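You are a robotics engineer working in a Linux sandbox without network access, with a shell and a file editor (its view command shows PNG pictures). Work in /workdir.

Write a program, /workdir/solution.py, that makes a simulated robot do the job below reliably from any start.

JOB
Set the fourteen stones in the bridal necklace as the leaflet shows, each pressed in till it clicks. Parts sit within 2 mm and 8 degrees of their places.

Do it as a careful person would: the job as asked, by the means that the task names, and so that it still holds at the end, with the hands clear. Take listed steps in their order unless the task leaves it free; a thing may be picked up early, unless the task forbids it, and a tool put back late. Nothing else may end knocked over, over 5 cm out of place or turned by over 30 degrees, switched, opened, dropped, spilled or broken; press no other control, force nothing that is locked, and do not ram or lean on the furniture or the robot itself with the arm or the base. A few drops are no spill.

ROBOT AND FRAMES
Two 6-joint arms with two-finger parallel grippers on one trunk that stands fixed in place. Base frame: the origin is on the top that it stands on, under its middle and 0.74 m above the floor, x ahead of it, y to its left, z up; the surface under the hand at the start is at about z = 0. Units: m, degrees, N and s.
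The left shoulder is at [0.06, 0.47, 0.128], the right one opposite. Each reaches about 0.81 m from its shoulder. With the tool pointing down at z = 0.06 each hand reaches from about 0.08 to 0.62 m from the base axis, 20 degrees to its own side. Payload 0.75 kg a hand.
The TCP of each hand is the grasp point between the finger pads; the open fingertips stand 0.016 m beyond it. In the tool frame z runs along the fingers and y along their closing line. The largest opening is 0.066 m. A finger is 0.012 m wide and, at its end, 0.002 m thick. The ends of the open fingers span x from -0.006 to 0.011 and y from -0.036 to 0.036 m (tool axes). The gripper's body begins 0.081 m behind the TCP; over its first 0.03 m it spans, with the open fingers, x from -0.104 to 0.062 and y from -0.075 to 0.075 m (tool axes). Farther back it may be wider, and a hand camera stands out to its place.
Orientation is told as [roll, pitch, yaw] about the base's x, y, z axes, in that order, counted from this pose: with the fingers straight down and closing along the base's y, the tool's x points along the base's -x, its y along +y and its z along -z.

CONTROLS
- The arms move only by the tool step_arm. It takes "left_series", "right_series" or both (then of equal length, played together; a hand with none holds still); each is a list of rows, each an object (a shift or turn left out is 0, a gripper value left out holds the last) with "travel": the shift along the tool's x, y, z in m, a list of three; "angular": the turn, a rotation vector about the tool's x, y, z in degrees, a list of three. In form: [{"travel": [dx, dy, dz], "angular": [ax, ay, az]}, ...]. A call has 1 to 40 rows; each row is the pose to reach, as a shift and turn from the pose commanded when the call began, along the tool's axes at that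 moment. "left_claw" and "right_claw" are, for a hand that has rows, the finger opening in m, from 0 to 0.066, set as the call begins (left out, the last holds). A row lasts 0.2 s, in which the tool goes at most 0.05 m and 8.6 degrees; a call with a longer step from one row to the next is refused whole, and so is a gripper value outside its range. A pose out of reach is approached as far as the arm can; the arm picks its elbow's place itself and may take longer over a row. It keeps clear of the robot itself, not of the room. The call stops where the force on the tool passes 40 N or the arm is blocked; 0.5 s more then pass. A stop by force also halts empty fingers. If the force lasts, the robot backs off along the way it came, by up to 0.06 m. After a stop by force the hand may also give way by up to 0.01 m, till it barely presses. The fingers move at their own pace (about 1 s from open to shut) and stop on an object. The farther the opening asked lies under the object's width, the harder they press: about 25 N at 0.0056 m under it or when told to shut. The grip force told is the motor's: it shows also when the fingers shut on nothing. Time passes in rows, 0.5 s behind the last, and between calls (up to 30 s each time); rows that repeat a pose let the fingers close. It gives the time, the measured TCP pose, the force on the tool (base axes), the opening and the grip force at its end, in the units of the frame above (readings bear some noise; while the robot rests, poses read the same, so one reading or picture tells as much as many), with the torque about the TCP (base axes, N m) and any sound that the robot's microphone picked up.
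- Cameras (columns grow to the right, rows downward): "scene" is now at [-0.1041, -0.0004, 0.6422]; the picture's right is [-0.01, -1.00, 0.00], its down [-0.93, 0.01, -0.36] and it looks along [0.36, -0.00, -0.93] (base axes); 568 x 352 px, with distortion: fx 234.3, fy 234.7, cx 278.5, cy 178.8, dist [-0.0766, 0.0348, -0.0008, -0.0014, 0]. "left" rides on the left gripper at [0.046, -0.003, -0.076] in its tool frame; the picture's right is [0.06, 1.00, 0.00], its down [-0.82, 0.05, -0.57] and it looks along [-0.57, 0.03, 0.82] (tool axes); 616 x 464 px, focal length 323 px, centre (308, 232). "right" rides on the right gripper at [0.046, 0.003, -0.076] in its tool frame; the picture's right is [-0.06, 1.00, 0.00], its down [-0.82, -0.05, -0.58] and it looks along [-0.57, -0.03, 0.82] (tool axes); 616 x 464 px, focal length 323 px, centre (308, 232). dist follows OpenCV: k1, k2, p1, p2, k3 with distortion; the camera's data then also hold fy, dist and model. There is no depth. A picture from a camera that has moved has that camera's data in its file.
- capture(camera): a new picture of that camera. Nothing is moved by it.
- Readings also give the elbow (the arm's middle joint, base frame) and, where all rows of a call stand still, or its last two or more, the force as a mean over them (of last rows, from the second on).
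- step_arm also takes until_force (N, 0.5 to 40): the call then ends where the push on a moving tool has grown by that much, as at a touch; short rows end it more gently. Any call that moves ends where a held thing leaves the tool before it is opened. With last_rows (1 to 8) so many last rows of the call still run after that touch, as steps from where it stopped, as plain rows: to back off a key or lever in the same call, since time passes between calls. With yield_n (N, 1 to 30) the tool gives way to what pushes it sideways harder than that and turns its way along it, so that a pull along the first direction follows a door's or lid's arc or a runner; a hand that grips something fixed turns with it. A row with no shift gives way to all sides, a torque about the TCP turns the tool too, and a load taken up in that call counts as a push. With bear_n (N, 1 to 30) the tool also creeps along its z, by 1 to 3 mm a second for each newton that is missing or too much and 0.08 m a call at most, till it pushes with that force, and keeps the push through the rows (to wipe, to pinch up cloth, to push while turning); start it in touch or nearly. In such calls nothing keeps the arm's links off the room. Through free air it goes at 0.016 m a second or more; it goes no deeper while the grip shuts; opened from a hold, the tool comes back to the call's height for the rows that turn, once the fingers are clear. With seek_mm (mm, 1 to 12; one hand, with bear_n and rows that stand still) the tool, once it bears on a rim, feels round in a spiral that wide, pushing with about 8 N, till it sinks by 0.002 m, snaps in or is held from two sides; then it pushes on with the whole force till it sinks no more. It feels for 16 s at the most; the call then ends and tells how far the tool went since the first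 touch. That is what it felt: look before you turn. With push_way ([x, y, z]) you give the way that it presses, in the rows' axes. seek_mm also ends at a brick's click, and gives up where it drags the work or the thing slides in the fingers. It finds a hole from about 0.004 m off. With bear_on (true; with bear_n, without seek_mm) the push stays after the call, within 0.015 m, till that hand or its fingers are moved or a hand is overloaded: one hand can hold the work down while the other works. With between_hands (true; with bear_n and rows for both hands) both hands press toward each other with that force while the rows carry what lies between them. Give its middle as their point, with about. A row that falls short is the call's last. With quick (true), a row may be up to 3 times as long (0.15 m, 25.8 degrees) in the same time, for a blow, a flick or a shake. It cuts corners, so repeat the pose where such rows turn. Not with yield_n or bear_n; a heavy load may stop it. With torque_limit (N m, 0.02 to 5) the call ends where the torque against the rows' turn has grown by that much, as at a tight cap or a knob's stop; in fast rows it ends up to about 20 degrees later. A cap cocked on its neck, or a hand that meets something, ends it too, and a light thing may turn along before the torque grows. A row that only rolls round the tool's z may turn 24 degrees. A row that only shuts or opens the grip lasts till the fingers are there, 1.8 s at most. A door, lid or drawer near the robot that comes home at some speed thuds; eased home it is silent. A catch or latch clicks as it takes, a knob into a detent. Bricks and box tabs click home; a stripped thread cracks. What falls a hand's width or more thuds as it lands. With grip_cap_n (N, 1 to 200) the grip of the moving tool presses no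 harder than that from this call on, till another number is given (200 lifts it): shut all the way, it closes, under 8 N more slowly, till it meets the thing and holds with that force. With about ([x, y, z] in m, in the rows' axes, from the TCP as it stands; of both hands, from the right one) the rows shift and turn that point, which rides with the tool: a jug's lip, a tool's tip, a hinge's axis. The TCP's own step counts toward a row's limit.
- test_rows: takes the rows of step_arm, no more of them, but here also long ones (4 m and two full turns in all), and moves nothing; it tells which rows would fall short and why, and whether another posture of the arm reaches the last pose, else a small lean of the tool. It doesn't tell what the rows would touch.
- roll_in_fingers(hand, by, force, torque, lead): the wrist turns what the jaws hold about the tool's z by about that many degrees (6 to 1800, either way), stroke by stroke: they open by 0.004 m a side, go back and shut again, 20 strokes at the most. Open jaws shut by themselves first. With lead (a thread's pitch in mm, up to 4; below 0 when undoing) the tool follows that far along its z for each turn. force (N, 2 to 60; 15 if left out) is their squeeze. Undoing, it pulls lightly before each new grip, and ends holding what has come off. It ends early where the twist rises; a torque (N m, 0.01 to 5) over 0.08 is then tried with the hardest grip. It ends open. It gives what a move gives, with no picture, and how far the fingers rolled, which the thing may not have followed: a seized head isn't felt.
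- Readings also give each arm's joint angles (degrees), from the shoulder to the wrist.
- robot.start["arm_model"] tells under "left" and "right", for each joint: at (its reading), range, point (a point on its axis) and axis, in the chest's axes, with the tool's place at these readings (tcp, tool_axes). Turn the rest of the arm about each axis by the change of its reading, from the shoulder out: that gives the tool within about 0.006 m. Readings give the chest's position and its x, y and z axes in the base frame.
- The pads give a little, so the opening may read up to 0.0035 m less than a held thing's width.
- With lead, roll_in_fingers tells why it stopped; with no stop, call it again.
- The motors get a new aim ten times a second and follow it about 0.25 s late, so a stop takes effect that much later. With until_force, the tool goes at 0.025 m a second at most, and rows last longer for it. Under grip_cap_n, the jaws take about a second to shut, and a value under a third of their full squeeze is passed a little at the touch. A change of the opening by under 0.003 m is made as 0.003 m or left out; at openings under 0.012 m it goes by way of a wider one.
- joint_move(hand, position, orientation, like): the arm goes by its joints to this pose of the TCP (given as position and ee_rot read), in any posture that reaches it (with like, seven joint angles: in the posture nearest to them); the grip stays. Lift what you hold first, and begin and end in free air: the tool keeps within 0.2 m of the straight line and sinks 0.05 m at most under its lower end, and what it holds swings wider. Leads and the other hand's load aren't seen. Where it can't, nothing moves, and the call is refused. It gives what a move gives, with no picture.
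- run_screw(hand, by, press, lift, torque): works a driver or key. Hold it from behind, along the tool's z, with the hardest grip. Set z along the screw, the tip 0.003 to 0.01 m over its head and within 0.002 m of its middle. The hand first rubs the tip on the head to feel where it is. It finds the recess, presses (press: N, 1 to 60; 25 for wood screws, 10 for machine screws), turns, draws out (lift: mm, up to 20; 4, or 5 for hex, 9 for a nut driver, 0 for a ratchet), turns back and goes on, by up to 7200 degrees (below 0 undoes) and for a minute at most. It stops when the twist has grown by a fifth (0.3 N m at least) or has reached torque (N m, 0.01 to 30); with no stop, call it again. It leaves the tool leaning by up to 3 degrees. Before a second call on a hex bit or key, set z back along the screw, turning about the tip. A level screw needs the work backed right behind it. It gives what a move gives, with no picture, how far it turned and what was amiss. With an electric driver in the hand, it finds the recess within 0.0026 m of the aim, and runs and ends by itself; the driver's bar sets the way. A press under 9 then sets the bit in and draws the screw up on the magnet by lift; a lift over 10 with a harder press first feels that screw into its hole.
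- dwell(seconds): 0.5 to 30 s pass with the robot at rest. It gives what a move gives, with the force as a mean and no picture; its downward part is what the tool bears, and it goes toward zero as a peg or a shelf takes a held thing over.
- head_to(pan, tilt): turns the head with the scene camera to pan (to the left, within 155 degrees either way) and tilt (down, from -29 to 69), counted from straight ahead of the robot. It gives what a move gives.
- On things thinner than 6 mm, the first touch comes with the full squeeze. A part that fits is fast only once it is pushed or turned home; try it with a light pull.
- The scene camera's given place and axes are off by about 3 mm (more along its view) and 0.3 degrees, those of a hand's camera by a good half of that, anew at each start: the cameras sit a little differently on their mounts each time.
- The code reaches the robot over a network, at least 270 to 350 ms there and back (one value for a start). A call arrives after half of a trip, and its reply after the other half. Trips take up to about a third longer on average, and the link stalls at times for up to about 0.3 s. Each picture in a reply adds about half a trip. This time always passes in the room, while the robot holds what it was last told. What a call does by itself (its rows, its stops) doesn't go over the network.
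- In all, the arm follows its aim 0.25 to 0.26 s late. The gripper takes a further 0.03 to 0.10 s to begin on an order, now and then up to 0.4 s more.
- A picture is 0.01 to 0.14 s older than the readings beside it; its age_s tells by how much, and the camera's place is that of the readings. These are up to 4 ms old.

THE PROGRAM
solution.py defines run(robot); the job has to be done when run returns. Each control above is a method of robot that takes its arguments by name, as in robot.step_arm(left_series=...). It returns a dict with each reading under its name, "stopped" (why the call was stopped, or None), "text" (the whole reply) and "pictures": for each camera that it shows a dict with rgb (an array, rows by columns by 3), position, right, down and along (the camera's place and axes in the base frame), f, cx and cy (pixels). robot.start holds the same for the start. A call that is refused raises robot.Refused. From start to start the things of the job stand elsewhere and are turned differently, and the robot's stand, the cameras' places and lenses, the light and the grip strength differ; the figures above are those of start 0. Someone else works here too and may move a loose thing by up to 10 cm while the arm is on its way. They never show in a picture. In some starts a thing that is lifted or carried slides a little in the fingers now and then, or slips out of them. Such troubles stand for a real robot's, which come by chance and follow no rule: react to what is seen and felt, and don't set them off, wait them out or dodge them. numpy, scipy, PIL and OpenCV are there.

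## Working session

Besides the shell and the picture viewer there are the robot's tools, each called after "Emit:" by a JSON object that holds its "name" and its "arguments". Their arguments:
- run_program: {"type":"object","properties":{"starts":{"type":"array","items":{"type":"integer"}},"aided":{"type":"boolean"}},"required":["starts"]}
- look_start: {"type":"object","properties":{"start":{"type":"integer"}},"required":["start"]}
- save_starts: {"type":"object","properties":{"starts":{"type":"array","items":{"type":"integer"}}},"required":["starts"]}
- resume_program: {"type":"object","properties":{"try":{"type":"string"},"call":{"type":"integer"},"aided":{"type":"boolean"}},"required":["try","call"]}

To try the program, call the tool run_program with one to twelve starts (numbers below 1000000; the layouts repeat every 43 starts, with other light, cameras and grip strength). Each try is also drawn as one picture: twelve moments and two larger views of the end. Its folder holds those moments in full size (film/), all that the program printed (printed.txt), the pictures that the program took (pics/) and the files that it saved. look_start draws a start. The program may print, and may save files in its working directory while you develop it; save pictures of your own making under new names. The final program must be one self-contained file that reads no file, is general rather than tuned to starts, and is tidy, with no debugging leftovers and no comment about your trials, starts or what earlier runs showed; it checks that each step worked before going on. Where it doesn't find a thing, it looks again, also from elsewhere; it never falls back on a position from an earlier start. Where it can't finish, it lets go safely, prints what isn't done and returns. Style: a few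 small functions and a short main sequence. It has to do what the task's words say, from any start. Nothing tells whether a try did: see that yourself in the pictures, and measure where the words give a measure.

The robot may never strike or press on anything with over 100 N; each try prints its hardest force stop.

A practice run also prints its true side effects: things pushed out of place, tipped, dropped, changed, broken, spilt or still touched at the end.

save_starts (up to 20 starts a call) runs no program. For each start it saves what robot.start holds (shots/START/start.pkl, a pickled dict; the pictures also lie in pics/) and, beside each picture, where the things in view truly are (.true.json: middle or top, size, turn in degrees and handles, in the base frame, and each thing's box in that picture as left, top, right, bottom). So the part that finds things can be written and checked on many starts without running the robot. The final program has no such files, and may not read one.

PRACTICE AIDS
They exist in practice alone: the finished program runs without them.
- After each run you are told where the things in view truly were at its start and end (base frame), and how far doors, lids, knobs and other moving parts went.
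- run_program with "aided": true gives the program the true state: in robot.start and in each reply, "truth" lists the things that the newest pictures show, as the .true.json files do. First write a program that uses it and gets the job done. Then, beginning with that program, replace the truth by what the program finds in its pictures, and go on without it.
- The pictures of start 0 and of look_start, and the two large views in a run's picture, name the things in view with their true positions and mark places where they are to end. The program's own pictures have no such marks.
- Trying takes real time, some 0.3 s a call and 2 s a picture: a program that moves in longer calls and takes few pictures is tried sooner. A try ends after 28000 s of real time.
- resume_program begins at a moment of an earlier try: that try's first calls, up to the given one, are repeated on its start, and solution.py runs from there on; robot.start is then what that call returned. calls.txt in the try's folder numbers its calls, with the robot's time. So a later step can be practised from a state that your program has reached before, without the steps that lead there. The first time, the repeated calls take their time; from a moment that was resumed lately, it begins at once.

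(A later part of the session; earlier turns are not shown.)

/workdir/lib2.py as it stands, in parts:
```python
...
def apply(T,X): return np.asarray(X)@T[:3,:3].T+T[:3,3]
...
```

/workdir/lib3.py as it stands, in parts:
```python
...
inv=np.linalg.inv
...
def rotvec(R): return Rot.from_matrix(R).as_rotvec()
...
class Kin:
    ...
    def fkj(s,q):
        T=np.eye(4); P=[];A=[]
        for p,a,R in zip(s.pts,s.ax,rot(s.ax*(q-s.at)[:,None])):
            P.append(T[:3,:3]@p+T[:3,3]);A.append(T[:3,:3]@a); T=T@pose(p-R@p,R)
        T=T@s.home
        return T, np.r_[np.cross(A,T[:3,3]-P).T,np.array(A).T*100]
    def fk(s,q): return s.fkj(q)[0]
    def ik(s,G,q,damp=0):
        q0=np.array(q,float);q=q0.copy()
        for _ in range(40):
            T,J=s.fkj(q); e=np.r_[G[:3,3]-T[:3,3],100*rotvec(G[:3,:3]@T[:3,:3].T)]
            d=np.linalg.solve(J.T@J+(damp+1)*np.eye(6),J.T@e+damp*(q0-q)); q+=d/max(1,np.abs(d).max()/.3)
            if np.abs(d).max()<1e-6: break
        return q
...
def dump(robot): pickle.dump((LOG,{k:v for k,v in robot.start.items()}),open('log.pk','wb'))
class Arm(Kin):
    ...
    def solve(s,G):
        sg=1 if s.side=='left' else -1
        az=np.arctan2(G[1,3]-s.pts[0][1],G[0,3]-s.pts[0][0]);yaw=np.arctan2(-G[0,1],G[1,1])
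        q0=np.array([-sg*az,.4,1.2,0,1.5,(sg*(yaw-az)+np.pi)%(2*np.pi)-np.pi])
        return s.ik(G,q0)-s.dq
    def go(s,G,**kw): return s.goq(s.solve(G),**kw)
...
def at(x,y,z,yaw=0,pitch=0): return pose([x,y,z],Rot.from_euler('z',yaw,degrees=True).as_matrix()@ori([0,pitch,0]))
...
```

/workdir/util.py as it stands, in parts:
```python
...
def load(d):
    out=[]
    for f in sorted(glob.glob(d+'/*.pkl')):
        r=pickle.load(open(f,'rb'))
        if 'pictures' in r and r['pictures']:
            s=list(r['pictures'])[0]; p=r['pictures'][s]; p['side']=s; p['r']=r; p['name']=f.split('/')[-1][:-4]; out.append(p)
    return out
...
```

```bash
cd /workdir; cat runs/013_start3/printed.txt | cut -c1-220
```

```text
open 13.2 [176.63 -82.58  22.  ]
rel [ -4.07  -0.34 -14.69] [298. -28.  50.   0.   1.]
0 [0.24 0.58] [-0.81  0.3   1.88] -> [-0.46  0.88 -3.41] [-0.7  0.7  9.9]  
1 [ 0.23 -0.91] [ 2.49 -0.09  3.36] -> [-0.06  0.61 -2.56] [0.4 1.4 1.5]  
2 [0.63 0.31] [0.47 0.66 4.86] -> [ 1.95  2.49 -0.78] [ 0.9  0.7 10.4]  
3 [-0.38  0.41] [-0.66  2.33  3.77] -> [ 1.69  3.08 -0.81] [-0.3 -1.8  9.4]  
4 [0.26 0.21] [0.03 1.53 5.48] -> [ 0.7   2.91 -0.56] [-0.3  0.5  1.1]  
5 [0.02 0.38] [0.31 2.38 3.95] -> [-0.42  1.62 -0.86] [-0.4  0.9  5.8]  
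6 [-0.52 -0.11] [-1.1  -0.24  3.79] -> [-0.07  0.58 -1.94] [0.9 0.9 0.8]  [ 0.4  0.  23.   0.   1. ]
7 [-0.34  0.42] [2.07 2.08 6.03] -> [ 1.27  2.51 -0.81] [ 0.7 -0.6  3.6]  
8 [ 0.03 -0.2 ] [1.28 0.31 3.77] -> [ 0.22  0.4  -2.36] [0.5 0.  0.7]  
9 [-0.55 -0.18] [ 1.46 -0.95  4.3 ] -> [ 0.15  2.55 -0.92] [1.5 1.5 6.8]  
10 [ 0.01 -0.19] [-0.45  1.14  3.56] -> [-0.24  0.42 -2.93] [-0.4 -0.8  3.4]  
11 [0.91 0.7 ] [0.48 3.72 4.29] -> [ 2.05  2.9  -0.99] [-0.8  2.3 11.4]  
12 [-1.9  -1.32] [1.01 3.18 6.27] -> [-2.68 -0.56 -1.05] [ 0.4 -0.5  7.3]  
13 [-0.12 -0.3 ] [-0.05  1.54  4.41] -> [ 0.05 -0.21 -2.31] [-0.3 -0.3  1.1]  [ 1.4 -1.  22.   0.   1. ]
14 [0.15 0.15] [0.36 1.52 5.36] -> [ 0.43  1.6  -0.86] [0.1 0.5 1.2]  
15 [ 1.48 -0.78] [1.78 1.67 5.43] -> [ 2.62  0.8  -0.79] [ 0.1 -0.2  4.3]  
16 [-0.26  1.43] [-1.1   2.65  3.56] -> [-1.14  3.29 -0.79] [-1.1  0.   3.8]  
17 [0.45 0.46] [1.89 2.03 5.2 ] -> [ 0.12 -0.27 -3.23] [0.2 1.1 4.1]  
18 [-0.36 -1.15] [-1.15 -0.28  4.37] -> [-0.03 -1.   -3.48] [-0.9 -1.2  7.9]  
19 [0.12 0.08] [1.88 2.93 5.99] -> [ 0.06  0.48 -1.41] [ 0.1 -0.6  0.6]  
20 [-0.86 -0.48] [-0.3   1.87  5.03] -> [-0.44  1.89 -1.14] [0.4 1.3 5.2]  [ 0.4  2.  24.   0.   1. ]
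21 [-0.05 -0.66] [0.   1.38 5.03] -> [ 0.47  1.32 -0.57] [ 0.3 -0.3  1.6]  
22 [-0.07  0.07] [0.77 0.52 2.98] -> [ 1.65  2.4  -1.08] [-0.7 -1.2  4.6]  
23 [ 0.02 -0.35] [-0.22  0.05  3.47] -> [-0.05  0.1  -1.33] [-1.1 -0.1  1. ]  
24 [0.42 0.62] [1.18 1.82 4.33] -> [ 1.76  3.2  -1.02] [-0.4 -0.4  9.4]  
25 [ 0.22 -0.57] [1.08 0.64 3.31] -> [ 2.05 -0.58 -1.23] [1.  0.5 1.2]  
26 [ 0.51 -0.35] [1.18 0.76 4.25] -> [ 2.63  0.88 -0.95] [-0.9  0.6  1.3]  
27 [ 0.62 -0.75] [0.61 1.47 5.84] -> [ 2.24  0.7  -1.07] [-1.1  0.2  2.6]  [ 3.4  0.  24.   0.   1. ]
 end [ 1.4  0.  22.   1.   0. ]
open 12.4 [148.11 -51.06  20.98]
rel [ -4.81  -1.36 -14.17] [289. -97.  52. -94.   0.]
0 [ 0.64 -0.01] [ 1.37 -0.19  1.31] -> [ 1.27  0.03 -3.9 ] [ 2.4 -0.4  7.1]  
1 [-0.87 -0.22] [-0.78 -0.03  1.74] -> [ 1.36 -0.27 -4.13] [0.5 0.1 4.5]  
2 [0.04 0.19] [1.29 1.76 4.51] -> [-0.05  0.14 -4.03] [0.2 0.2 4. ]  
3 [-0.69 -0.78] [ 0.54 -3.47 -0.83] -> [ 0.46 -0.47 -4.02] [1.5 0.1 4.2]  
4 [ 0.14 -0.33] [0.13 0.17 2.62] -> [ 0.99  1.25 -3.27] [0.4 0.  0.6]  
5 [0.16 0.53] [0.32 1.68 3.98] -> [ 0.48  2.4  -2.15] [-0.9 -0.1  9.4]  
6 [-1.15  0.18] [0.32 2.16 4.86] -> [ 0.31  3.53 -1.58] [ 0.7 -0.7  5.3]  [  0.55   3.34  24.   -95.     1.  ]
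7 [ 0.86 -0.21] [-0.52 -1.92  0.07] -> [ 1.79 -1.39 -3.88] [1.2 1.6 5.7]  
8 [-0.57  0.53] [0.03 1.17 4.75] -> [-1.24 -0.18 -1.6 ] [0.5 0.9 4.4]  
9 [0.18 0.63] [-0.05  1.8   3.49] -> [ 0.4   2.75 -1.76] [-0.2  0.1  8.1]  
10 [-0.24 -1.04] [-0.83 -2.36 -0.14] -> [ 0.58 -0.79 -3.22] [1.8 1.7 1.6]  
11 [-0.08 -0.31] [ 2.04 -0.17  2.05] -> [ 0.47  3.55 -1.6 ] [-0.7 -1.9  5.7]  
12 [0.54 0.14] [0.61 2.29 4.75] -> [ 1.29  0.91 -4.01] [-1.3 -0.5  4. ]  
13 [-1.14 -0.84] [-0.08  2.81  3.44] -> [ 1.19  0.47 -3.27] [0.6 1.  0.6]  [  0.55   0.34  22.   -96.     3.  ]
14 [0.62 0.48] [0.61 1.65 2.8 ] -> [ 2.21  2.67 -1.31] [-1.   0.6  6.5]  
15 [-0.45 -0.  ] [-1.02 -2.04  0.66] -> [ 1.09 -0.36 -3.82] [-0.2  0.   4.9]  
16 [0.31 0.33] [0.64 2.18 4.73] -> [ 2.17  2.11 -1.65] [-1.   1.6 10. ]  
17 [0.61 0.18] [2.27 1.67 3.42] -> [ 2.26  0.31 -4.43] [ 0.1  0.4 10.8]  
18 [-0.07 -0.18] [-1.07 -0.2   4.21] -> [-0.81  0.95 -2.1 ] [-0.5  0.2 10.4]  
19 [ 0.74 -1.58] [-1.6  -1.51  0.86] -> [-1.31 -0.76 -2.28] [-0.9  0.3 12.4]  
20 [-0.1   0.02] [-1.79 -0.21  1.45] -> [ 2.08  3.33 -1.77] [-0.6  0.4  6.9]  [  1.55   3.34  24.   -96.     3.  ]
21 [-1.    0.23] [-2.    0.39  2.2 ] -> [-0.03  0.   -2.88] [2.2 0.6 1.6]  
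22 [-0.46  0.6 ] [-5.22  4.88  3.73] -> [-2.86  1.87 -1.9 ] [-1.7 -0.7  4.4]  
23 [-0.09  0.47] [-0.59  1.47  6.07] -> [-0.13  2.74 -1.77] [-1.3 -0.2  1.4]  
24 [0.85 0.27] [2.44 0.74 0.99] -> [ 2.78  2.4  -1.65] [-0.5  0.5  2.8]  
25 [-0.61 -1.06] [0.69 0.36 3.4 ] -> [-1.31 -1.32 -2.09] [ 0.7 -0.7  5.3]  
26 [ 1.23 -0.08] [1.46 0.34 1.  ] -> [ 2.05  1.42 -2.04] [-1.4 -2.9  9.8]  
27 [-0.48  0.1 ] [-1.2   0.53  0.1 ] -> [-1.    0.85 -2.31] [-1.8 -3.   7.6]  [ -1.45   0.34  24.   -97.     5.  ]
 end [17.55 -7.66 21.   29.   90.  ]
open 12.4 [ 291.07 -305.83   27.73]
rel [ -0.94  -1.03 -16.08] [273. -53.  49.  90.   1.]
0 [-0.13  0.6 ] [-1.05 -0.68 -0.07] -> [ 1.7   0.7  -2.96] [-1.7 -1.8  2.3]  
1 [0.02 0.01] [0.14 2.23 1.53] -> [ 0.25  2.43 -0.39] [-0.3  0.4  6.3]  
2 [-0.5   0.33] [-1.74  1.24  2.84] -> [ 0.04  1.65 -0.88] [-0.4  0.9  8.4]  
3 [-0.72  0.47] [-4.14 -1.86  0.15] -> [-0.03 -0.34 -2.54] [-2.3 -0.5  8.1]  
4 [ 1.07 -1.07] [ 0.16 -0.86  3.27] -> [ 0.14 -0.46 -2.55] [0.1 1.3 8.6]  
5 [-1.73  0.43] [-1.63  1.46  3.93] -> [-1.17  2.53 -0.31] [ 0.2 -1.   9.8]  
6 [ 1.78 -0.7 ] [3.15 1.54 5.25] -> [ 2.4   0.71 -2.69] [0.4 0.2 5.5]  [ 1.66  0.07 22.   90.   12.  ]
7 [-0.88  0.41] [-2.52  1.78  2.22] -> [-1.45  1.91 -0.76] [-2.5 -0.6  6.6]  
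8 [-0.59 -0.35] [-3.67 -0.14  0.39] -> [ 0.58  0.83 -2.18] [-0.9 -1.8  2.4]  
9 [-0.24  0.37] [-1.02  1.97  2.15] -> [-0.07  3.72  0.24] [-0.8  1.5 10. ]  
10 [-0.28  0.19] [-2.56  1.14  0.23] -> [ 0.44  0.41 -2.78] [0.2 1.6 9.5]  
11 [-0.12 -0.59] [0.24 0.12 3.13] -> [ 1.22  1.92 -0.63] [-1.4 -1.2 11.4]  
12 [-0.22 -0.67] [0.86 0.75 4.21] -> [-0.16  0.99 -1.66] [1.4 0.2 4.4]  
13 [ 0.   -0.79] [0.43 0.36 3.73] -> [ 0.38 -1.71 -1.94] [-1.7 -1.9  1. ]  [-0.34 -1.93 23.   90.   11.  ]
14 [-0.77  1.02] [-0.55  2.66  3.9 ] -> [-1.65  0.43 -1.84] [-1.2 -2.1  6.3]  
15 [-0.04 -0.04] [2.05 0.17 5.19] -> [ 1.7   0.1  -0.87] [0.2 0.6 1.8]  
16 [ 0.36 -0.29] [0.99 0.96 4.99] -> [ 0.74  0.19 -2.96] [ 0.6 -1.5  9.6]  
17 [-0.16  0.3 ] [-0.04  1.21  3.42] -> [ 0.03  2.83 -0.12] [ 0.   0.3 10.7]  
18 [ 0.2  -0.81] [-0.03  1.32  2.72] -> [ 0.51  0.25 -2.66] [0.2 1.4 4.7]  
19 [ 0.58 -0.41] [2.02 0.61 4.33] -> [ 2.11  0.89 -2.72] [1.3 0.9 3.6]  
20 [-0.74 -0.63] [ 0.42 -0.47  4.87] -> [ 1.38  1.09 -2.9 ] [ 0.3 -0.5  3.8]  [ 0.66  0.07 22.   90.   10.  ]
21 [-0.27  1.14] [-0.53  2.76  4.69] -> [-0.42  3.53 -0.38] [-0.6 -0.9 10.5]  
22 [-0.82  0.11] [-0.23 -0.66  1.98] -> [-0.69  0.02 -2.45] [-1.4 -2.1  5.7]  
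23 [-1.5 -0. ] [-2.23  1.69  5.18] -> [ 1.39 -0.27 -3.67] [-0.1  1.8  8. ]  
24 [ 0.63 -0.17] [0.19 1.67 4.63] -> [-0.26  1.52 -1.3 ] [-1.4 -0.8  7.9]  
25 [-0.44  0.16] [ 3.26 -0.28  3.05] -> [ 0.92  0.72 -2.97] [ 1.8 -1.1  0.9]  
26 [0.49 0.46] [-0.01  1.45  3.66] -> [ 0.35  3.54 -1.35] [0.6 1.9 9.4]  
27 [1.38 0.15] [ 1.61 -0.91  0.18] -> [ 1.39  1.28 -3.67] [0.6 1.2 4.9]  [ 0.66  1.07 21.   90.    0.  ]
 end [ 0.66  1.07 22.   88.    0.  ]
```

```bash
cd /workdir; cat > an9.py <<'E'
from lib2 import *
LOG,start=pickle.load(open('runs/009_start0/log.pk','rb'))
K=Kin(start,'right');q=LOG[36]['q'];T,J=K.fkj(q);J=J.copy();J[3:]/=100;J[:3]/=1000
for Kp in([43,265,227,10.35,37.1,10.4],):
    dq=np.linalg.solve(J,[0,0,-.032,0,0,0]);C=J[:3]@np.diag(1/np.array(Kp))@J[:3].T
    print('rigid',np.linalg.solve(J.T,Kp*dq),'point contact',np.linalg.solve(C,[0,0,-.032]),C*1000)
E
python3 an9.py
cat lib3.py > solution.py; cat >> solution.py <<'E'
import re
def lean(x,y,z,yaw,pitch): return at(x,y,z,yaw,pitch)
def run(robot):
    L=Arm(robot,'left'); R=Arm(robot,'right');A=R
    L.go(at(300,400,220));R.go(at(230,-230,120));rng=np.random.default_rng(0);out=[]
    for k in range(170):
        pole=k%2;az=np.radians(rng.uniform(-100,30) if pole else rng.uniform(0,110));c=np.array([0,0] if pole else [60,-470])
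        yaw=rng.uniform(-180,180);pitch=rng.choice([0,0,rng.uniform(-35,35)]);z=rng.choice([20,20,70,130])
        rs=np.linspace(190,40,31) if pole else np.linspace(250,90,31)
        Gs=[at(*(c+r*np.array([np.cos(az),np.sin(az)])),z,yaw,pitch) for r in rs]
        q=A.solve(Gs[0]);qs=[A.qc+(q-A.qc)*i/9 for i in range(1,10)]
        for G in Gs: q=A.ik(G,q);qs.append(q)
        if np.abs(np.array(qs)[:,5]).max()>3.0: continue
        I=inv(A.fk(A.qc));rows=[]
        for q in qs:
            D=I@A.fk(q); rows.append(dict(travel=list(D[:3,3]/1000),angular=list(np.degrees(rotvec(D[:3,:3])))))
        try: t=robot.test_rows(right_series=rows)['text']
        except robot.Refused as e: print('refused',e);continue
        out.append(dict(pole=pole,qs=qs,text=t,yaw=yaw,pitch=pitch,z=z,az=az))
    LOG.extend(out);dump(robot)
E
```

```text
rigid [ -8.17 -22.21 -34.36   7.37  -2.54  -0.15] point contact [  3.48  10.44 -30.51] [[ 8.06 -2.34  0.12]
 [-2.34  2.38  0.55]
 [ 0.12  0.55  1.25]]
```

Emit:
{"name": "run_program", "arguments": {"starts": [3], "aided": true}}

```text
start 3: the program ran to its end; ended at 73 s after 159 calls; force stops 0; side effects: none; picture: runs/014_start3/film.png
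truly, at the start (base frame, m): green square stone middle [0.173, -0.082, 0.006], turned 11.0 degrees; blue square stone middle [0.186, 0.354, 0.006], turned 178.0 degrees; blue square stone middle [0.332, 0.375, 0.006], turned -51.0 degrees; white pearl stone middle [0.161, -0.135, 0.006], turned -105.0 degrees; white pearl stone middle [0.255, -0.289, 0.012], turned 175.0 degrees; white pearl stone middle [0.457, 0.133, 0.006], turned 140.0 degrees; white pearl stone middle [0.284, 0.144, 0.012], turned 60.0 degrees; pink round stone middle [0.144, -0.051, 0.006], turned -93.0 degrees; pink round stone middle [0.171, -0.392, 0.006], turned 123.0 degrees; red oval stone middle [0.29, -0.306, 0.012], turned 76.0 degrees; red oval stone middle [0.464, 0.307, 0.006], turned -157.0 degrees; red oval stone middle [0.39, -0.22, 0.006], turned -164.0 degrees; red oval stone middle [0.087, 0.014, 0.006], turned -44.0 degrees; green pear stone middle [0.273, -0.38, 0.012], turned -67.0 degrees; bridal necklace middle [0.323, -0.03, 0.015], turned -90.0 degrees; bead mat middle [0.31, 0.216, 0.003], turned -88.0 degrees
truly, at the end (base frame, m): green square stone middle [0.173, -0.082, 0.006], turned 11.0 degrees; blue square stone middle [0.186, 0.354, 0.006], turned 178.0 degrees; blue square stone middle [0.332, 0.375, 0.006], turned -51.0 degrees; white pearl stone middle [0.161, -0.135, 0.006], turned -105.0 degrees; white pearl stone middle [0.255, -0.289, 0.012], turned 175.0 degrees; white pearl stone middle [0.457, 0.133, 0.006], turned 140.0 degrees; white pearl stone middle [0.284, 0.144, 0.012], turned 60.0 degrees; pink round stone middle [0.144, -0.051, 0.006], turned -93.0 degrees; pink round stone middle [0.171, -0.392, 0.006], turned 123.0 degrees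; red oval stone middle [0.29, -0.306, 0.012], turned 76.0 degrees; red oval stone middle [0.464, 0.307, 0.006], turned -157.0 degrees; red oval stone middle [0.39, -0.22, 0.006], turned -164.0 degrees; red oval stone middle [0.087, 0.014, 0.006], turned -44.0 degrees; green pear stone middle [0.273, -0.38, 0.012], turned -67.0 degrees; bead mat middle [0.254, -0.311, 0.003], turned -97.0 degrees; roller ball middle [0.24, 0.495, 0.018], turned 0.0 degrees
```

```bash
cd /workdir; python3 -c "
import pickle,numpy as np
LOG,start=pickle.load(open('runs/014_start3/log.pk','rb'))
print(len(LOG))
for l in LOG[:24]: print(l['pole'],int(l['yaw']),int(l['pitch']),l['z'],int(np.degrees(l['az'])),l['text'][:190])
"
```

```text
157
0 -82 0 20 70 right hand would fall short: row 29, 30, 31, 32, 33, 34, 35, 36, 37, 38, 39, 40 (row 29: the arm would meet the robot's body; short by 0.003 m and 0.0 degrees; no clear posture reaches the l
1 148 7 70 5 right hand would fall short: row 36, 37, 38, 39, 40 (row 36: the arm would meet the robot's body; short by 0.006 m and 0.0 degrees; no clear posture reaches the last pose from here)
0 156 22 20 59 right hand would fall short: row 25, 26, 27, 28, 29, 30, 31, 32, 33, 34, 35, 36, 37, 38, 39, 40 (row 25: the arm would meet the robot's body; short by 0.005 m and 0.0 degrees; no clear postu
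1 -167 16 20 11 right hand would fall short: row 9, 10, 11, 12, 13, 14, 15, 16, 17, 18, 19, 20, 21, 22, 23, 24, 25, 26, 27, 28, 29, 30, 31, 32, 33, 34, 35, 36, 37, 38, 39, 40 (row 9: joint 6 at its end (1 i
0 14 0 20 94 right hand would fall short: row 25, 26, 27, 28, 29, 30, 31, 32, 33, 34, 35, 36, 37, 38, 39, 40 (row 25: the arm would meet the robot's body; short by 0.006 m and 0.0 degrees; no clear postu
1 -135 0 70 -96 right hand would fall short: row 8, 9, 10, 11, 12, 13, 14, 15, 16, 17, 18, 19, 20, 21, 22, 23, 24, 25, 26, 27, 28, 29, 30, 31, 32, 33, 34, 35, 36, 37, 38, 39, 40 (row 8: joint 6 at its end (
0 -41 34 130 67 right hand would fall short: row 38, 39, 40 (row 38: the arm would meet the robot's body; short by 0.005 m and 0.0 degrees; no clear posture reaches the last pose from here; it does with the
1 54 13 20 -10 right hand would fall short: row 29, 30, 31, 32, 33, 34, 35, 36, 37, 38, 39, 40 (row 29: the arm would meet the robot's body; short by 0.005 m and 0.0 degrees; no clear posture reaches the l
0 79 0 20 14 right hand would fall short: row 25, 26, 27, 28, 29, 30, 31, 32, 33, 34, 35, 36, 37, 38, 39, 40 (row 25: the arm would meet the robot's body; short by 0.007 m and 0.0 degrees; no clear postu
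1 140 0 20 -36 right hand would fall short: row 25, 26, 27, 28, 29, 30, 31, 32, 33, 34, 35, 36, 37, 38, 39, 40 (row 25: the arm would meet the robot's body; short by 0.008 m and 0.0 degrees; no clear postu
0 -64 0 20 62 right hand would fall short: row 27, 28, 29, 30, 31, 32, 33, 34, 35, 36, 37, 38, 39, 40 (row 27: the arm would meet the robot's body; short by 0.006 m and 0.0 degrees; no clear posture reach
1 140 -19 70 -49 right hand would fall short: row 36, 37, 38, 39, 40 (row 36: the arm would meet the robot's body; short by 0.003 m and 0.0 degrees; no clear posture reaches the last pose from here; it does 
0 119 0 20 9 right hand would fall short: row 25, 26, 27, 28, 29, 30, 31, 32, 33, 34, 35, 36, 37, 38, 39, 40 (row 25: the arm would meet the robot's body; short by 0.004 m and 0.0 degrees; no clear postu
1 -158 0 20 13 right hand would fall short: row 9, 10, 11, 12, 13, 14, 15, 16, 17, 18, 19, 20, 21, 22, 23, 24, 25, 26, 27, 28, 29, 30, 31, 32, 33, 34, 35, 36, 37, 38, 39, 40 (row 9: joint 6 at its end (1 i
0 106 -18 20 49 right hand would fall short: row 23, 24, 25, 26, 27, 28, 29, 30, 31, 32, 33, 34, 35, 36, 37, 38, 39, 40 (row 23: the arm would meet the robot's body; short by 0.006 m and 0.0 degrees; no cle
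0 61 -21 130 32 right hand would fall short: row 39, 40 (row 39: the arm would meet the robot's body; short by 0.004 m and 0.0 degrees; no clear posture reaches the last pose from here; it does with the too
1 -142 9 130 -52 right hand would fall short: row 8, 9, 10, 11, 12, 13, 14, 15, 16, 17, 18, 19, 20, 21, 22, 23, 24, 25, 26, 27, 28, 29, 30, 31, 32, 33, 34, 35, 36, 37, 38, 39, 40 (row 8: joint 6 at its end (
0 163 0 20 48 right hand would fall short: row 24, 25, 26, 27, 28, 29, 30, 31, 32, 33, 34, 35, 36, 37, 38, 39, 40 (row 24: the arm would meet the robot's body; short by 0.003 m and 0.0 degrees; no clear p
1 178 0 20 -19 right hand would fall short: row 26, 27, 28, 29, 30, 31, 32, 33, 34, 35, 36, 37, 38, 39, 40 (row 26: the arm would meet the robot's body; short by 0.007 m and 0.0 degrees; no clear posture r
0 0 0 130 83 every row is in reach
1 84 14 130 -46 right hand would fall short: row 34, 35, 36, 37, 38, 39, 40 (row 34: the arm would meet the robot's body; short by 0.007 m and 0.0 degrees; no clear posture reaches the last pose from here)
0 82 29 130 12 right hand would fall short: row 40 (row 40: the arm would meet the robot's body; short by 0.005 m and 0.0 degrees; no clear posture reaches the last pose from here; it does with the tool tu
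1 130 33 130 -98 right hand would fall short: row 23, 24, 25, 26, 27, 28, 29, 30, 31, 32, 33, 34, 35, 36, 37, 38, 39, 40 (row 23: the arm would meet the robot's body; short by 0.004 m and 0.0 degrees; no cle
0 170 0 130 16 every row is in reach
```

```bash
cd /workdir; cat > an10.py <<'E'
from lib2 import *
import re
LOG,start=pickle.load(open('runs/014_start3/log.pk','rb'))
K=Kin(start,'right')
for l in LOG:
    m=re.search(r'\(row (\d+): (.*)',l['text'])
    if m and 'meet' not in m.group(2)[:25]: print(m.group(0)[:200],np.degrees(l['qs'][0]),np.degrees(l['qs'][int(m.group(1))-1]))
E
python3 an10.py | head -20
```

```text
(row 9: joint 6 at its end (1 is at the shoulder); short by 0.009 m and 74.0 degrees; no clear posture reaches the last pose from here) [ 57.71  -3.17 115.59  -1.88  67.1   37.14] [  81.76   36.65   77.17  -17.22   61.56 -102.75]
(row 8: joint 6 at its end (1 is at the shoulder); short by 0.01 m and 83.0 degrees; no clear posture reaches the last pose from here) [ 60.41  -7.66 121.05   0.03  66.64  35.38] [100.39  -4.27 125.67  -0.03  58.58 -99.42]
(row 9: joint 6 at its end (1 is at the shoulder); short by 0.007 m and 60.0 degrees; no clear posture reaches the last pose from here) [ 57.12  -2.59 114.33   0.03  68.28  34.71] [  76.46   41.93   65.83   -0.04   72.2  -124.66]
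(row 8: joint 6 at its end (1 is at the shoulder); short by 0.006 m and 69.0 degrees; no clear posture reaches the last pose from here) [ 57.97  -8.06 120.12  -0.78  67.28  34.02] [  80.89   -7.45  118.27   -6.51   63.73 -110.29]
(row 9: joint 6 at its end (1 is at the shoulder); short by 0.005 m and 77.0 degrees; no clear posture reaches the last pose from here) [ 57.42  -8.52 121.97   0.03  66.57  36.71] [  79.17  -11.47  134.6    -0.05   56.85 -106.62]
(row 8: joint 6 at its end (1 is at the shoulder); short by 0.01 m and 77.0 degrees; no clear posture reaches the last pose from here) [ 57.25  -2.08 113.37   0.03  68.72  34.54] [  75.12   40.45   64.26   -0.03   75.27 -106.07]
(row 8: joint 6 at its end (1 is at the shoulder); short by 0.008 m and 60.0 degrees; no clear posture reaches the last pose from here) [ 57.29  -1.92 113.09   0.04  68.86  32.15] [  75.44   41.65   61.98   -0.01   76.33 -125.19]
(row 7: joint 6 at its end (1 is at the shoulder); short by 0.005 m and 70.0 degrees; no clear posture reaches the last pose from here) [ 57.84  -7.92 119.91   0.04  68.03  30.47] [  76.69   -6.51  117.03    0.     69.45 -114.53]
(row 7: joint 6 at its end (1 is at the shoulder); short by 0.005 m and 71.0 degrees; another posture of the arm reaches the last pose) [ 57.17  -8.63 120.69   0.28  68.74  30.35] [  72.01  -11.52  122.48    1.69   74.46 -115.32]
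(row 8: joint 6 at its end (1 is at the shoulder); short by 0.002 m and 53.0 degrees; no clear posture reaches the last pose from here) [ 55.02  -8.52 121.97   0.04  66.57  31.4 ] [  57.29  -11.12  133.04   -0.01   58.04 -131.21]
(row 8: joint 6 at its end (1 is at the shoulder); short by 0.008 m and 59.0 degrees; no clear posture reaches the last pose from here) [ 57.21  -2.21 113.63   0.04  68.6   32.05] [  74.82   39.34   66.35   -0.01   74.28 -125.99]
(row 8: joint 6 at its end (1 is at the shoulder); short by 0.008 m and 87.0 degrees; another posture of the arm reaches the last pose) [ 59.35  -9.16 121.14   0.03  68.04  35.82] [ 91.93 -16.24 126.43  -0.03  69.79 -95.9 ]
(row 9: joint 6 at its end (1 is at the shoulder); short by 0.005 m and 82.0 degrees; no clear posture reaches the last pose from here; it does with the tool turned by [15.0, 0.0, 0.0] degrees about t [ 57.31  -7.35 119.26   0.03  68.11  37.23] [  78.2    -0.91  110.19   -0.04   70.71 -101.95]
(row 8: joint 6 at its end (1 is at the shoulder); short by 0.003 m and 55.0 degrees; no clear posture reaches the last pose from here) [ 55.3   -7.26 121.96   0.51  66.08  31.17] [  59.52   -1.    132.95    3.76   54.14 -133.03]
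(row 9: joint 6 at its end (1 is at the shoulder); short by 0.004 m and 71.0 degrees; no clear posture reaches the last pose from here; it does with the tool turned by [15.0, 2.0, 0.0] degrees about t [ 56.95  -6.54 118.25   0.03  68.32  35.92] [  74.93    6.3   101.12   -0.04   72.56 -113.75]
(row 8: joint 6 at its end (1 is at the shoulder); short by 0.004 m and 67.0 degrees; no clear posture reaches the last pose from here) [ 56.1   -8.52 121.97   0.03  66.57  33.09] [  65.89  -11.11  133.03   -0.02   58.05 -117.74]
(row 9: joint 6 at its end (1 is at the shoulder); short by 0.01 m and 99.0 degrees; no clear posture reaches the last pose from here) [ 60.01  -7.05 121.64   0.03  65.43  39.23] [102.5    1.77 131.63  -0.06  46.6  -83.95]
(row 8: joint 6 at its end (1 is at the shoulder); short by 0.01 m and 90.0 degrees; no clear posture reaches the last pose from here) [ 60.55  -7.71 122.47   0.03  65.27  36.19] [101.51  -4.65 137.    -0.04  47.63 -92.9 ]
(row 7: joint 6 at its end (1 is at the shoulder); short by 0.01 m and 83.0 degrees; no clear posture reaches the last pose from here) [ 60.3   -6.98 121.55   0.03  65.45  32.48] [  93.91    0.04  128.51   -0.01   51.43 -100.45]
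(row 16: joint 5 at its end (1 is at the shoulder); short by 0.004 m and 0.0 degrees; no clear posture reaches the last pose from here; it does with the tool turned by [12.0, 25.0, -12.0] degrees abou [ 56.85   0.19 107.01   0.58  75.41  49.86] [ 76.76  62.53   8.17   6.29 132.32  14.93]
```

```bash
cd /workdir; cat > an10.py <<'E'
from lib2 import *
import re
LOG,start=pickle.load(open('runs/014_start3/log.pk','rb'))
K=Kin(start,'right')
def box(x,y,z): return np.array([[a,b,c] for a in x for b in y for c in z],float)
parts=dict(tip=box([-4,9],[-36,36],[16]),finger=box([-26,31],[-55,-20,20,55],[-44]),rail=box([-25,25],[-77,-38,0,38,77],[-78,-102]),cam=box([55],[-8,8],[-85]),br=box([-113,-70],[-30,0,30],[-104,-145]),wrist=box([-30,30],[-30,30],[-170,-215]))
rows=[]
for l in LOG:
    m=re.search(r'\(row (\d+): (.*)',l['text'])
    if m and 'meet' in m.group(2)[:25] and int(m.group(1))>10:
        q=l['qs'][int(m.group(1))-2];T=K.fk(q);o=[]
        for k,P in parts.items():
            X=apply(T,P)
            if l['pole']: d=np.hypot(X[:,0]+X[:,2]*.0,X[:,1])
            else: d=np.hypot(X[:,0]-60,X[:,1]+470)
            i=d.argmin();o.append((d[i],k,X[i]))
        o.sort(key=lambda a:a[0]);rows.append((l['pole'],o[0][2][2],o[0][0],o[0][1],o[0][2],[(k,int(d),int(X[2])) for d,k,X in o[1:3]],int(l['z']),int(np.degrees(q[1]))))
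for r in sorted(rows,key=lambda r:r[:2]): print(r[0],int(r[2]),r[3],r[4].astype(int),*r[5:])
E
python3 an10.py
```

```text
0 100 finger [  93 -375   63] [('rail', 100, 121), ('cam', 107, 104)] 20 -23
0 106 rail [ 123 -384   81] [('finger', 128, 48), ('wrist', 153, 229)] 20 -12
0 98 rail [ 158 -480   83] [('finger', 120, 51), ('wrist', 145, 231)] 20 -14
0 92 rail [ 152 -470   98] [('finger', 107, 64), ('wrist', 131, 190)] 20 -18
0 107 rail [ 143 -402  100] [('finger', 112, 73), ('tip', 125, 10)] 20 -5
0 100 cam [  66 -369  104] [('finger', 111, 63), ('wrist', 116, 234)] 20 -23
0 77 cam [ 126 -430  104] [('finger', 101, 64), ('wrist', 103, 235)] 20 -28
0 71 cam [  88 -403  104] [('finger', 95, 64), ('wrist', 98, 235)] 20 -29
0 90 cam [ 127 -409  106] [('finger', 111, 65), ('wrist', 115, 190)] 20 -24
0 90 rail [ 123 -404  108] [('finger', 116, 51), ('wrist', 126, 213)] 20 -19
0 106 rail [  64 -363  109] [('finger', 131, 53), ('wrist', 151, 172)] 20 -14
0 104 cam [  88 -369  110] [('finger', 108, 67), ('rail', 118, 100)] 20 -19
0 82 rail [  85 -391  118] [('finger', 104, 60), ('wrist', 129, 185)] 20 -21
0 95 finger [ 107 -386  120] [('rail', 101, 151), ('tip', 109, 57)] 70 -23
0 90 rail [  73 -380  121] [('finger', 106, 63), ('wrist', 126, 234)] 20 -19
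0 83 rail [  81 -388  121] [('finger', 103, 63), ('tip', 127, 3)] 20 -20
0 89 rail [ 149 -466  121] [('finger', 109, 63), ('br', 126, 164)] 20 -19
0 90 rail [ 149 -459  121] [('finger', 109, 63), ('br', 124, 164)] 20 -19
0 94 rail [ 153 -458  121] [('finger', 114, 63), ('br', 134, 164)] 20 -18
0 95 rail [ 139 -416  121] [('finger', 117, 63), ('tip', 139, 3)] 20 -18
0 95 rail [ 132 -407  121] [('finger', 117, 63), ('tip', 138, 3)] 20 -18
0 95 rail [ 149 -435  121] [('finger', 112, 63), ('wrist', 136, 234)] 20 -18
0 99 rail [ 138 -408  121] [('finger', 118, 63), ('wrist', 143, 234)] 20 -17
0 95 rail [  40 -376  121] [('finger', 117, 63), ('tip', 138, 3)] 20 -18
0 100 rail [ 134 -401  121] [('finger', 119, 63), ('br', 133, 164)] 20 -17
0 96 rail [ 155 -459  121] [('finger', 112, 63), ('wrist', 135, 234)] 20 -18
0 91 rail [  76 -379  121] [('br', 102, 164), ('finger', 105, 63)] 20 -20
0 96 rail [  42 -375  121] [('finger', 107, 63), ('wrist', 128, 234)] 20 -19
0 91 rail [  97 -386  121] [('finger', 98, 63), ('wrist', 117, 234)] 20 -21
0 97 rail [  84 -376  121] [('finger', 104, 63), ('wrist', 122, 234)] 20 -20
0 90 rail [  97 -387  121] [('finger', 94, 63), ('wrist', 111, 234)] 20 -23
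0 110 rail [ 141 -394  121] [('finger', 110, 63), ('cam', 118, 104)] 20 -20
0 97 rail [ 103 -383  123] [('finger', 120, 50), ('tip', 140, 3)] 20 -13
0 83 rail [  68 -387  150] [('finger', 104, 123), ('tip', 123, 54)] 70 -20
0 77 cam [ 134 -448  154] [('finger', 99, 113), ('wrist', 99, 284)] 70 -37
0 69 rail [  41 -403  157] [('finger', 93, 101), ('wrist', 117, 282)] 70 -32
0 69 rail [ 124 -444  161] [('wrist', 88, 268), ('finger', 91, 103)] 70 -38
0 46 br [  96 -441  164] [('finger', 112, 63), ('rail', 112, 121)] 20 -23
0 59 br [ 119 -471  164] [('rail', 109, 121), ('finger', 112, 63)] 20 -21
0 57 br [  87 -420  164] [('rail', 103, 121), ('finger', 106, 63)] 20 -23
0 85 br [  96 -392  164] [('rail', 100, 121), ('finger', 109, 63)] 20 -20
0 103 br [ 162 -481  164] [('rail', 105, 121), ('finger', 117, 63)] 20 -18
0 74 rail [ 133 -478  171] [('finger', 96, 113), ('tip', 116, 53)] 70 -32
0 74 rail [ 133 -454  171] [('finger', 93, 113), ('br', 108, 214)] 70 -32
0 80 rail [ 130 -431  171] [('finger', 96, 113), ('wrist', 119, 284)] 70 -30
0 81 rail [  75 -390  171] [('finger', 87, 113), ('wrist', 106, 284)] 70 -33
0 83 rail [ 136 -436  174] [('finger', 107, 117), ('tip', 123, 53)] 70 -30
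0 44 finger [  97 -446  183] [('rail', 51, 210), ('tip', 56, 120)] 130 -34
0 84 wrist [ 132 -426  206] [('rail', 96, 104), ('cam', 118, 77)] 20 -25
0 89 br [ 110 -396  214] [('rail', 91, 171), ('finger', 102, 113)] 70 -30
0 22 rail [  76 -454  228] [('finger', 46, 151), ('tip', 76, 114)] 130 -42
0 18 wrist [  76 -479  277] [('rail', 30, 216), ('cam', 41, 189)] 130 -65
1 47 tip [ 26 -39  10] [('finger', 59, 73), ('cam', 62, 121)] 20 9
1 35 finger [ 31 -15  63] [('rail', 43, 97), ('wrist', 47, 234)] 20 32
1 45 finger [44 -4 72] [('rail', 54, 101), ('tip', 56, 9)] 20 33
1 35 rail [ 17 -30  97] [('finger', 38, 63), ('wrist', 58, 234)] 20 27
1 29 rail [ 18 -22  97] [('finger', 37, 63), ('wrist', 59, 235)] 20 28
1 27 rail [ 20 -18  97] [('finger', 50, 63), ('tip', 68, 3)] 20 25
1 31 rail [ 30  -1 100] [('finger', 44, 67), ('tip', 67, 5)] 20 25
1 40 rail [ 31 -24 100] [('finger', 41, 68), ('tip', 64, 5)] 20 12
1 38 rail [ 31  20 101] [('finger', 41, 69), ('tip', 62, 6)] 20 34
1 44 rail [ 32 -30 101] [('finger', 44, 72), ('tip', 61, 8)] 20 23
1 29 cam [ 28  -7 104] [('wrist', 43, 234), ('finger', 44, 63)] 20 33
1 26 cam [ 25  -5 104] [('finger', 45, 63), ('wrist', 47, 235)] 20 31
1 37 cam [ -6 -36 105] [('finger', 37, 64), ('wrist', 39, 190)] 20 19
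1 24 rail [ 20  11 121] [('finger', 44, 63), ('tip', 68, 3)] 20 40
1 30 rail [ 14  26 121] [('finger', 52, 63), ('tip', 68, 3)] 20 40
1 29 rail [ 29   2 122] [('finger', 41, 63), ('wrist', 65, 189)] 20 23
1 38 br [ -5 -37 123] [('rail', 42, 122), ('finger', 42, 64)] 20 18
1 10 br [ -1 -10 123] [('wrist', 88, 189), ('finger', 92, 63)] 20 22
1 5 br [ -3  -4 123] [('wrist', 79, 235), ('rail', 84, 122)] 20 24
1 22 br [  1 -22 124] [('wrist', 108, 190), ('rail', 110, 98)] 20 10
1 36 br [-27 -24 124] [('finger', 43, 64), ('rail', 43, 98)] 20 15
1 5 rail [ -4  -4 132] [('finger', 18, 98), ('wrist', 41, 279)] 70 38
1 3 rail [ -1   2 133] [('finger', 19, 99), ('wrist', 43, 281)] 70 15
1 34 rail [-30 -17 148] [('finger', 35, 114), ('br', 39, 174)] 70 11
1 17 rail [ -9  14 149] [('finger', 20, 95), ('wrist', 30, 275)] 70 17
1 6 cam [  5  -3 154] [('finger', 28, 113), ('wrist', 32, 284)] 70 29
1 3 cam [  0   3 155] [('finger', 24, 113), ('wrist', 29, 239)] 70 24
1 10 cam [  5  -9 155] [('finger', 33, 114), ('wrist', 37, 285)] 70 19
1 8 br [  5   6 165] [('wrist', 41, 189), ('rail', 45, 97)] 20 28
1 9 br [  9   0 165] [('wrist', 92, 189), ('finger', 94, 63)] 20 19
1 6 br [ -4   5 165] [('wrist', 76, 189), ('finger', 80, 63)] 20 17
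1 15 br [ 14   4 165] [('wrist', 44, 189), ('finger', 46, 63)] 20 22
1 26 br [ 25   3 165] [('finger', 44, 63), ('wrist', 48, 190)] 20 20
1 33 br [ 33   1 165] [('finger', 45, 63), ('rail', 47, 97)] 20 19
1 21 br [-16 -13 165] [('wrist', 100, 190), ('finger', 103, 64)] 20 10
1 12 finger [  0 -12 165] [('rail', 19, 222), ('wrist', 35, 345)] 130 23
1 3 br [  2   1 166] [('wrist', 40, 190), ('rail', 43, 98)] 20 23
1 10 rail [ -2   9 171] [('finger', 28, 113), ('tip', 42, 53)] 70 29
1 4 rail [  4   0 171] [('finger', 25, 113), ('tip', 48, 53)] 70 22
1 12 finger [  2 -12 173] [('rail', 19, 207), ('tip', 23, 113)] 130 27
1 3 finger [ -3   0 173] [('rail', 14, 207), ('wrist', 22, 299)] 130 26
1 12 finger [ -7   9 173] [('rail', 14, 231), ('tip', 18, 113)] 130 23
1 12 finger [ 12   2 174] [('cam', 13, 215), ('wrist', 19, 345)] 130 18
1 18 br [ -7 -17 174] [('wrist', 99, 239), ('rail', 103, 147)] 70 5
1 18 br [ 10 -15 180] [('wrist', 75, 269), ('rail', 109, 161)] 70 9
1 22 rail [-10 -19 201] [('finger', 58, 152), ('wrist', 68, 325)] 130 21
1 9 rail [  6  -7 208] [('finger', 11, 174), ('wrist', 14, 300)] 130 14
1 12 wrist [ -2 -12 212] [('cam', 41, 81), ('rail', 50, 107)] 20 23
1 12 cam [ -5 -11 214] [('rail', 20, 231), ('finger', 24, 173)] 130 27
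1 11 br [ -8   8 214] [('wrist', 30, 239), ('rail', 35, 147)] 70 30
1 21 br [-10  18 215] [('wrist', 23, 240), ('finger', 25, 114)] 70 17
1 9 wrist [  4   7 234] [('rail', 13, 167), ('finger', 25, 110)] 70 30
1 19 wrist [ 16 -10 239] [('finger', 23, 113), ('rail', 24, 147)] 70 24
1 18 wrist [ 10 -16 240] [('rail', 23, 147), ('finger', 23, 114)] 70 19
1 11 br [ -3 -11 243] [('finger', 54, 120), ('tip', 60, 56)] 70 12
1 12 br [-12   4 275] [('wrist', 77, 300), ('finger', 79, 174)] 130 4
```

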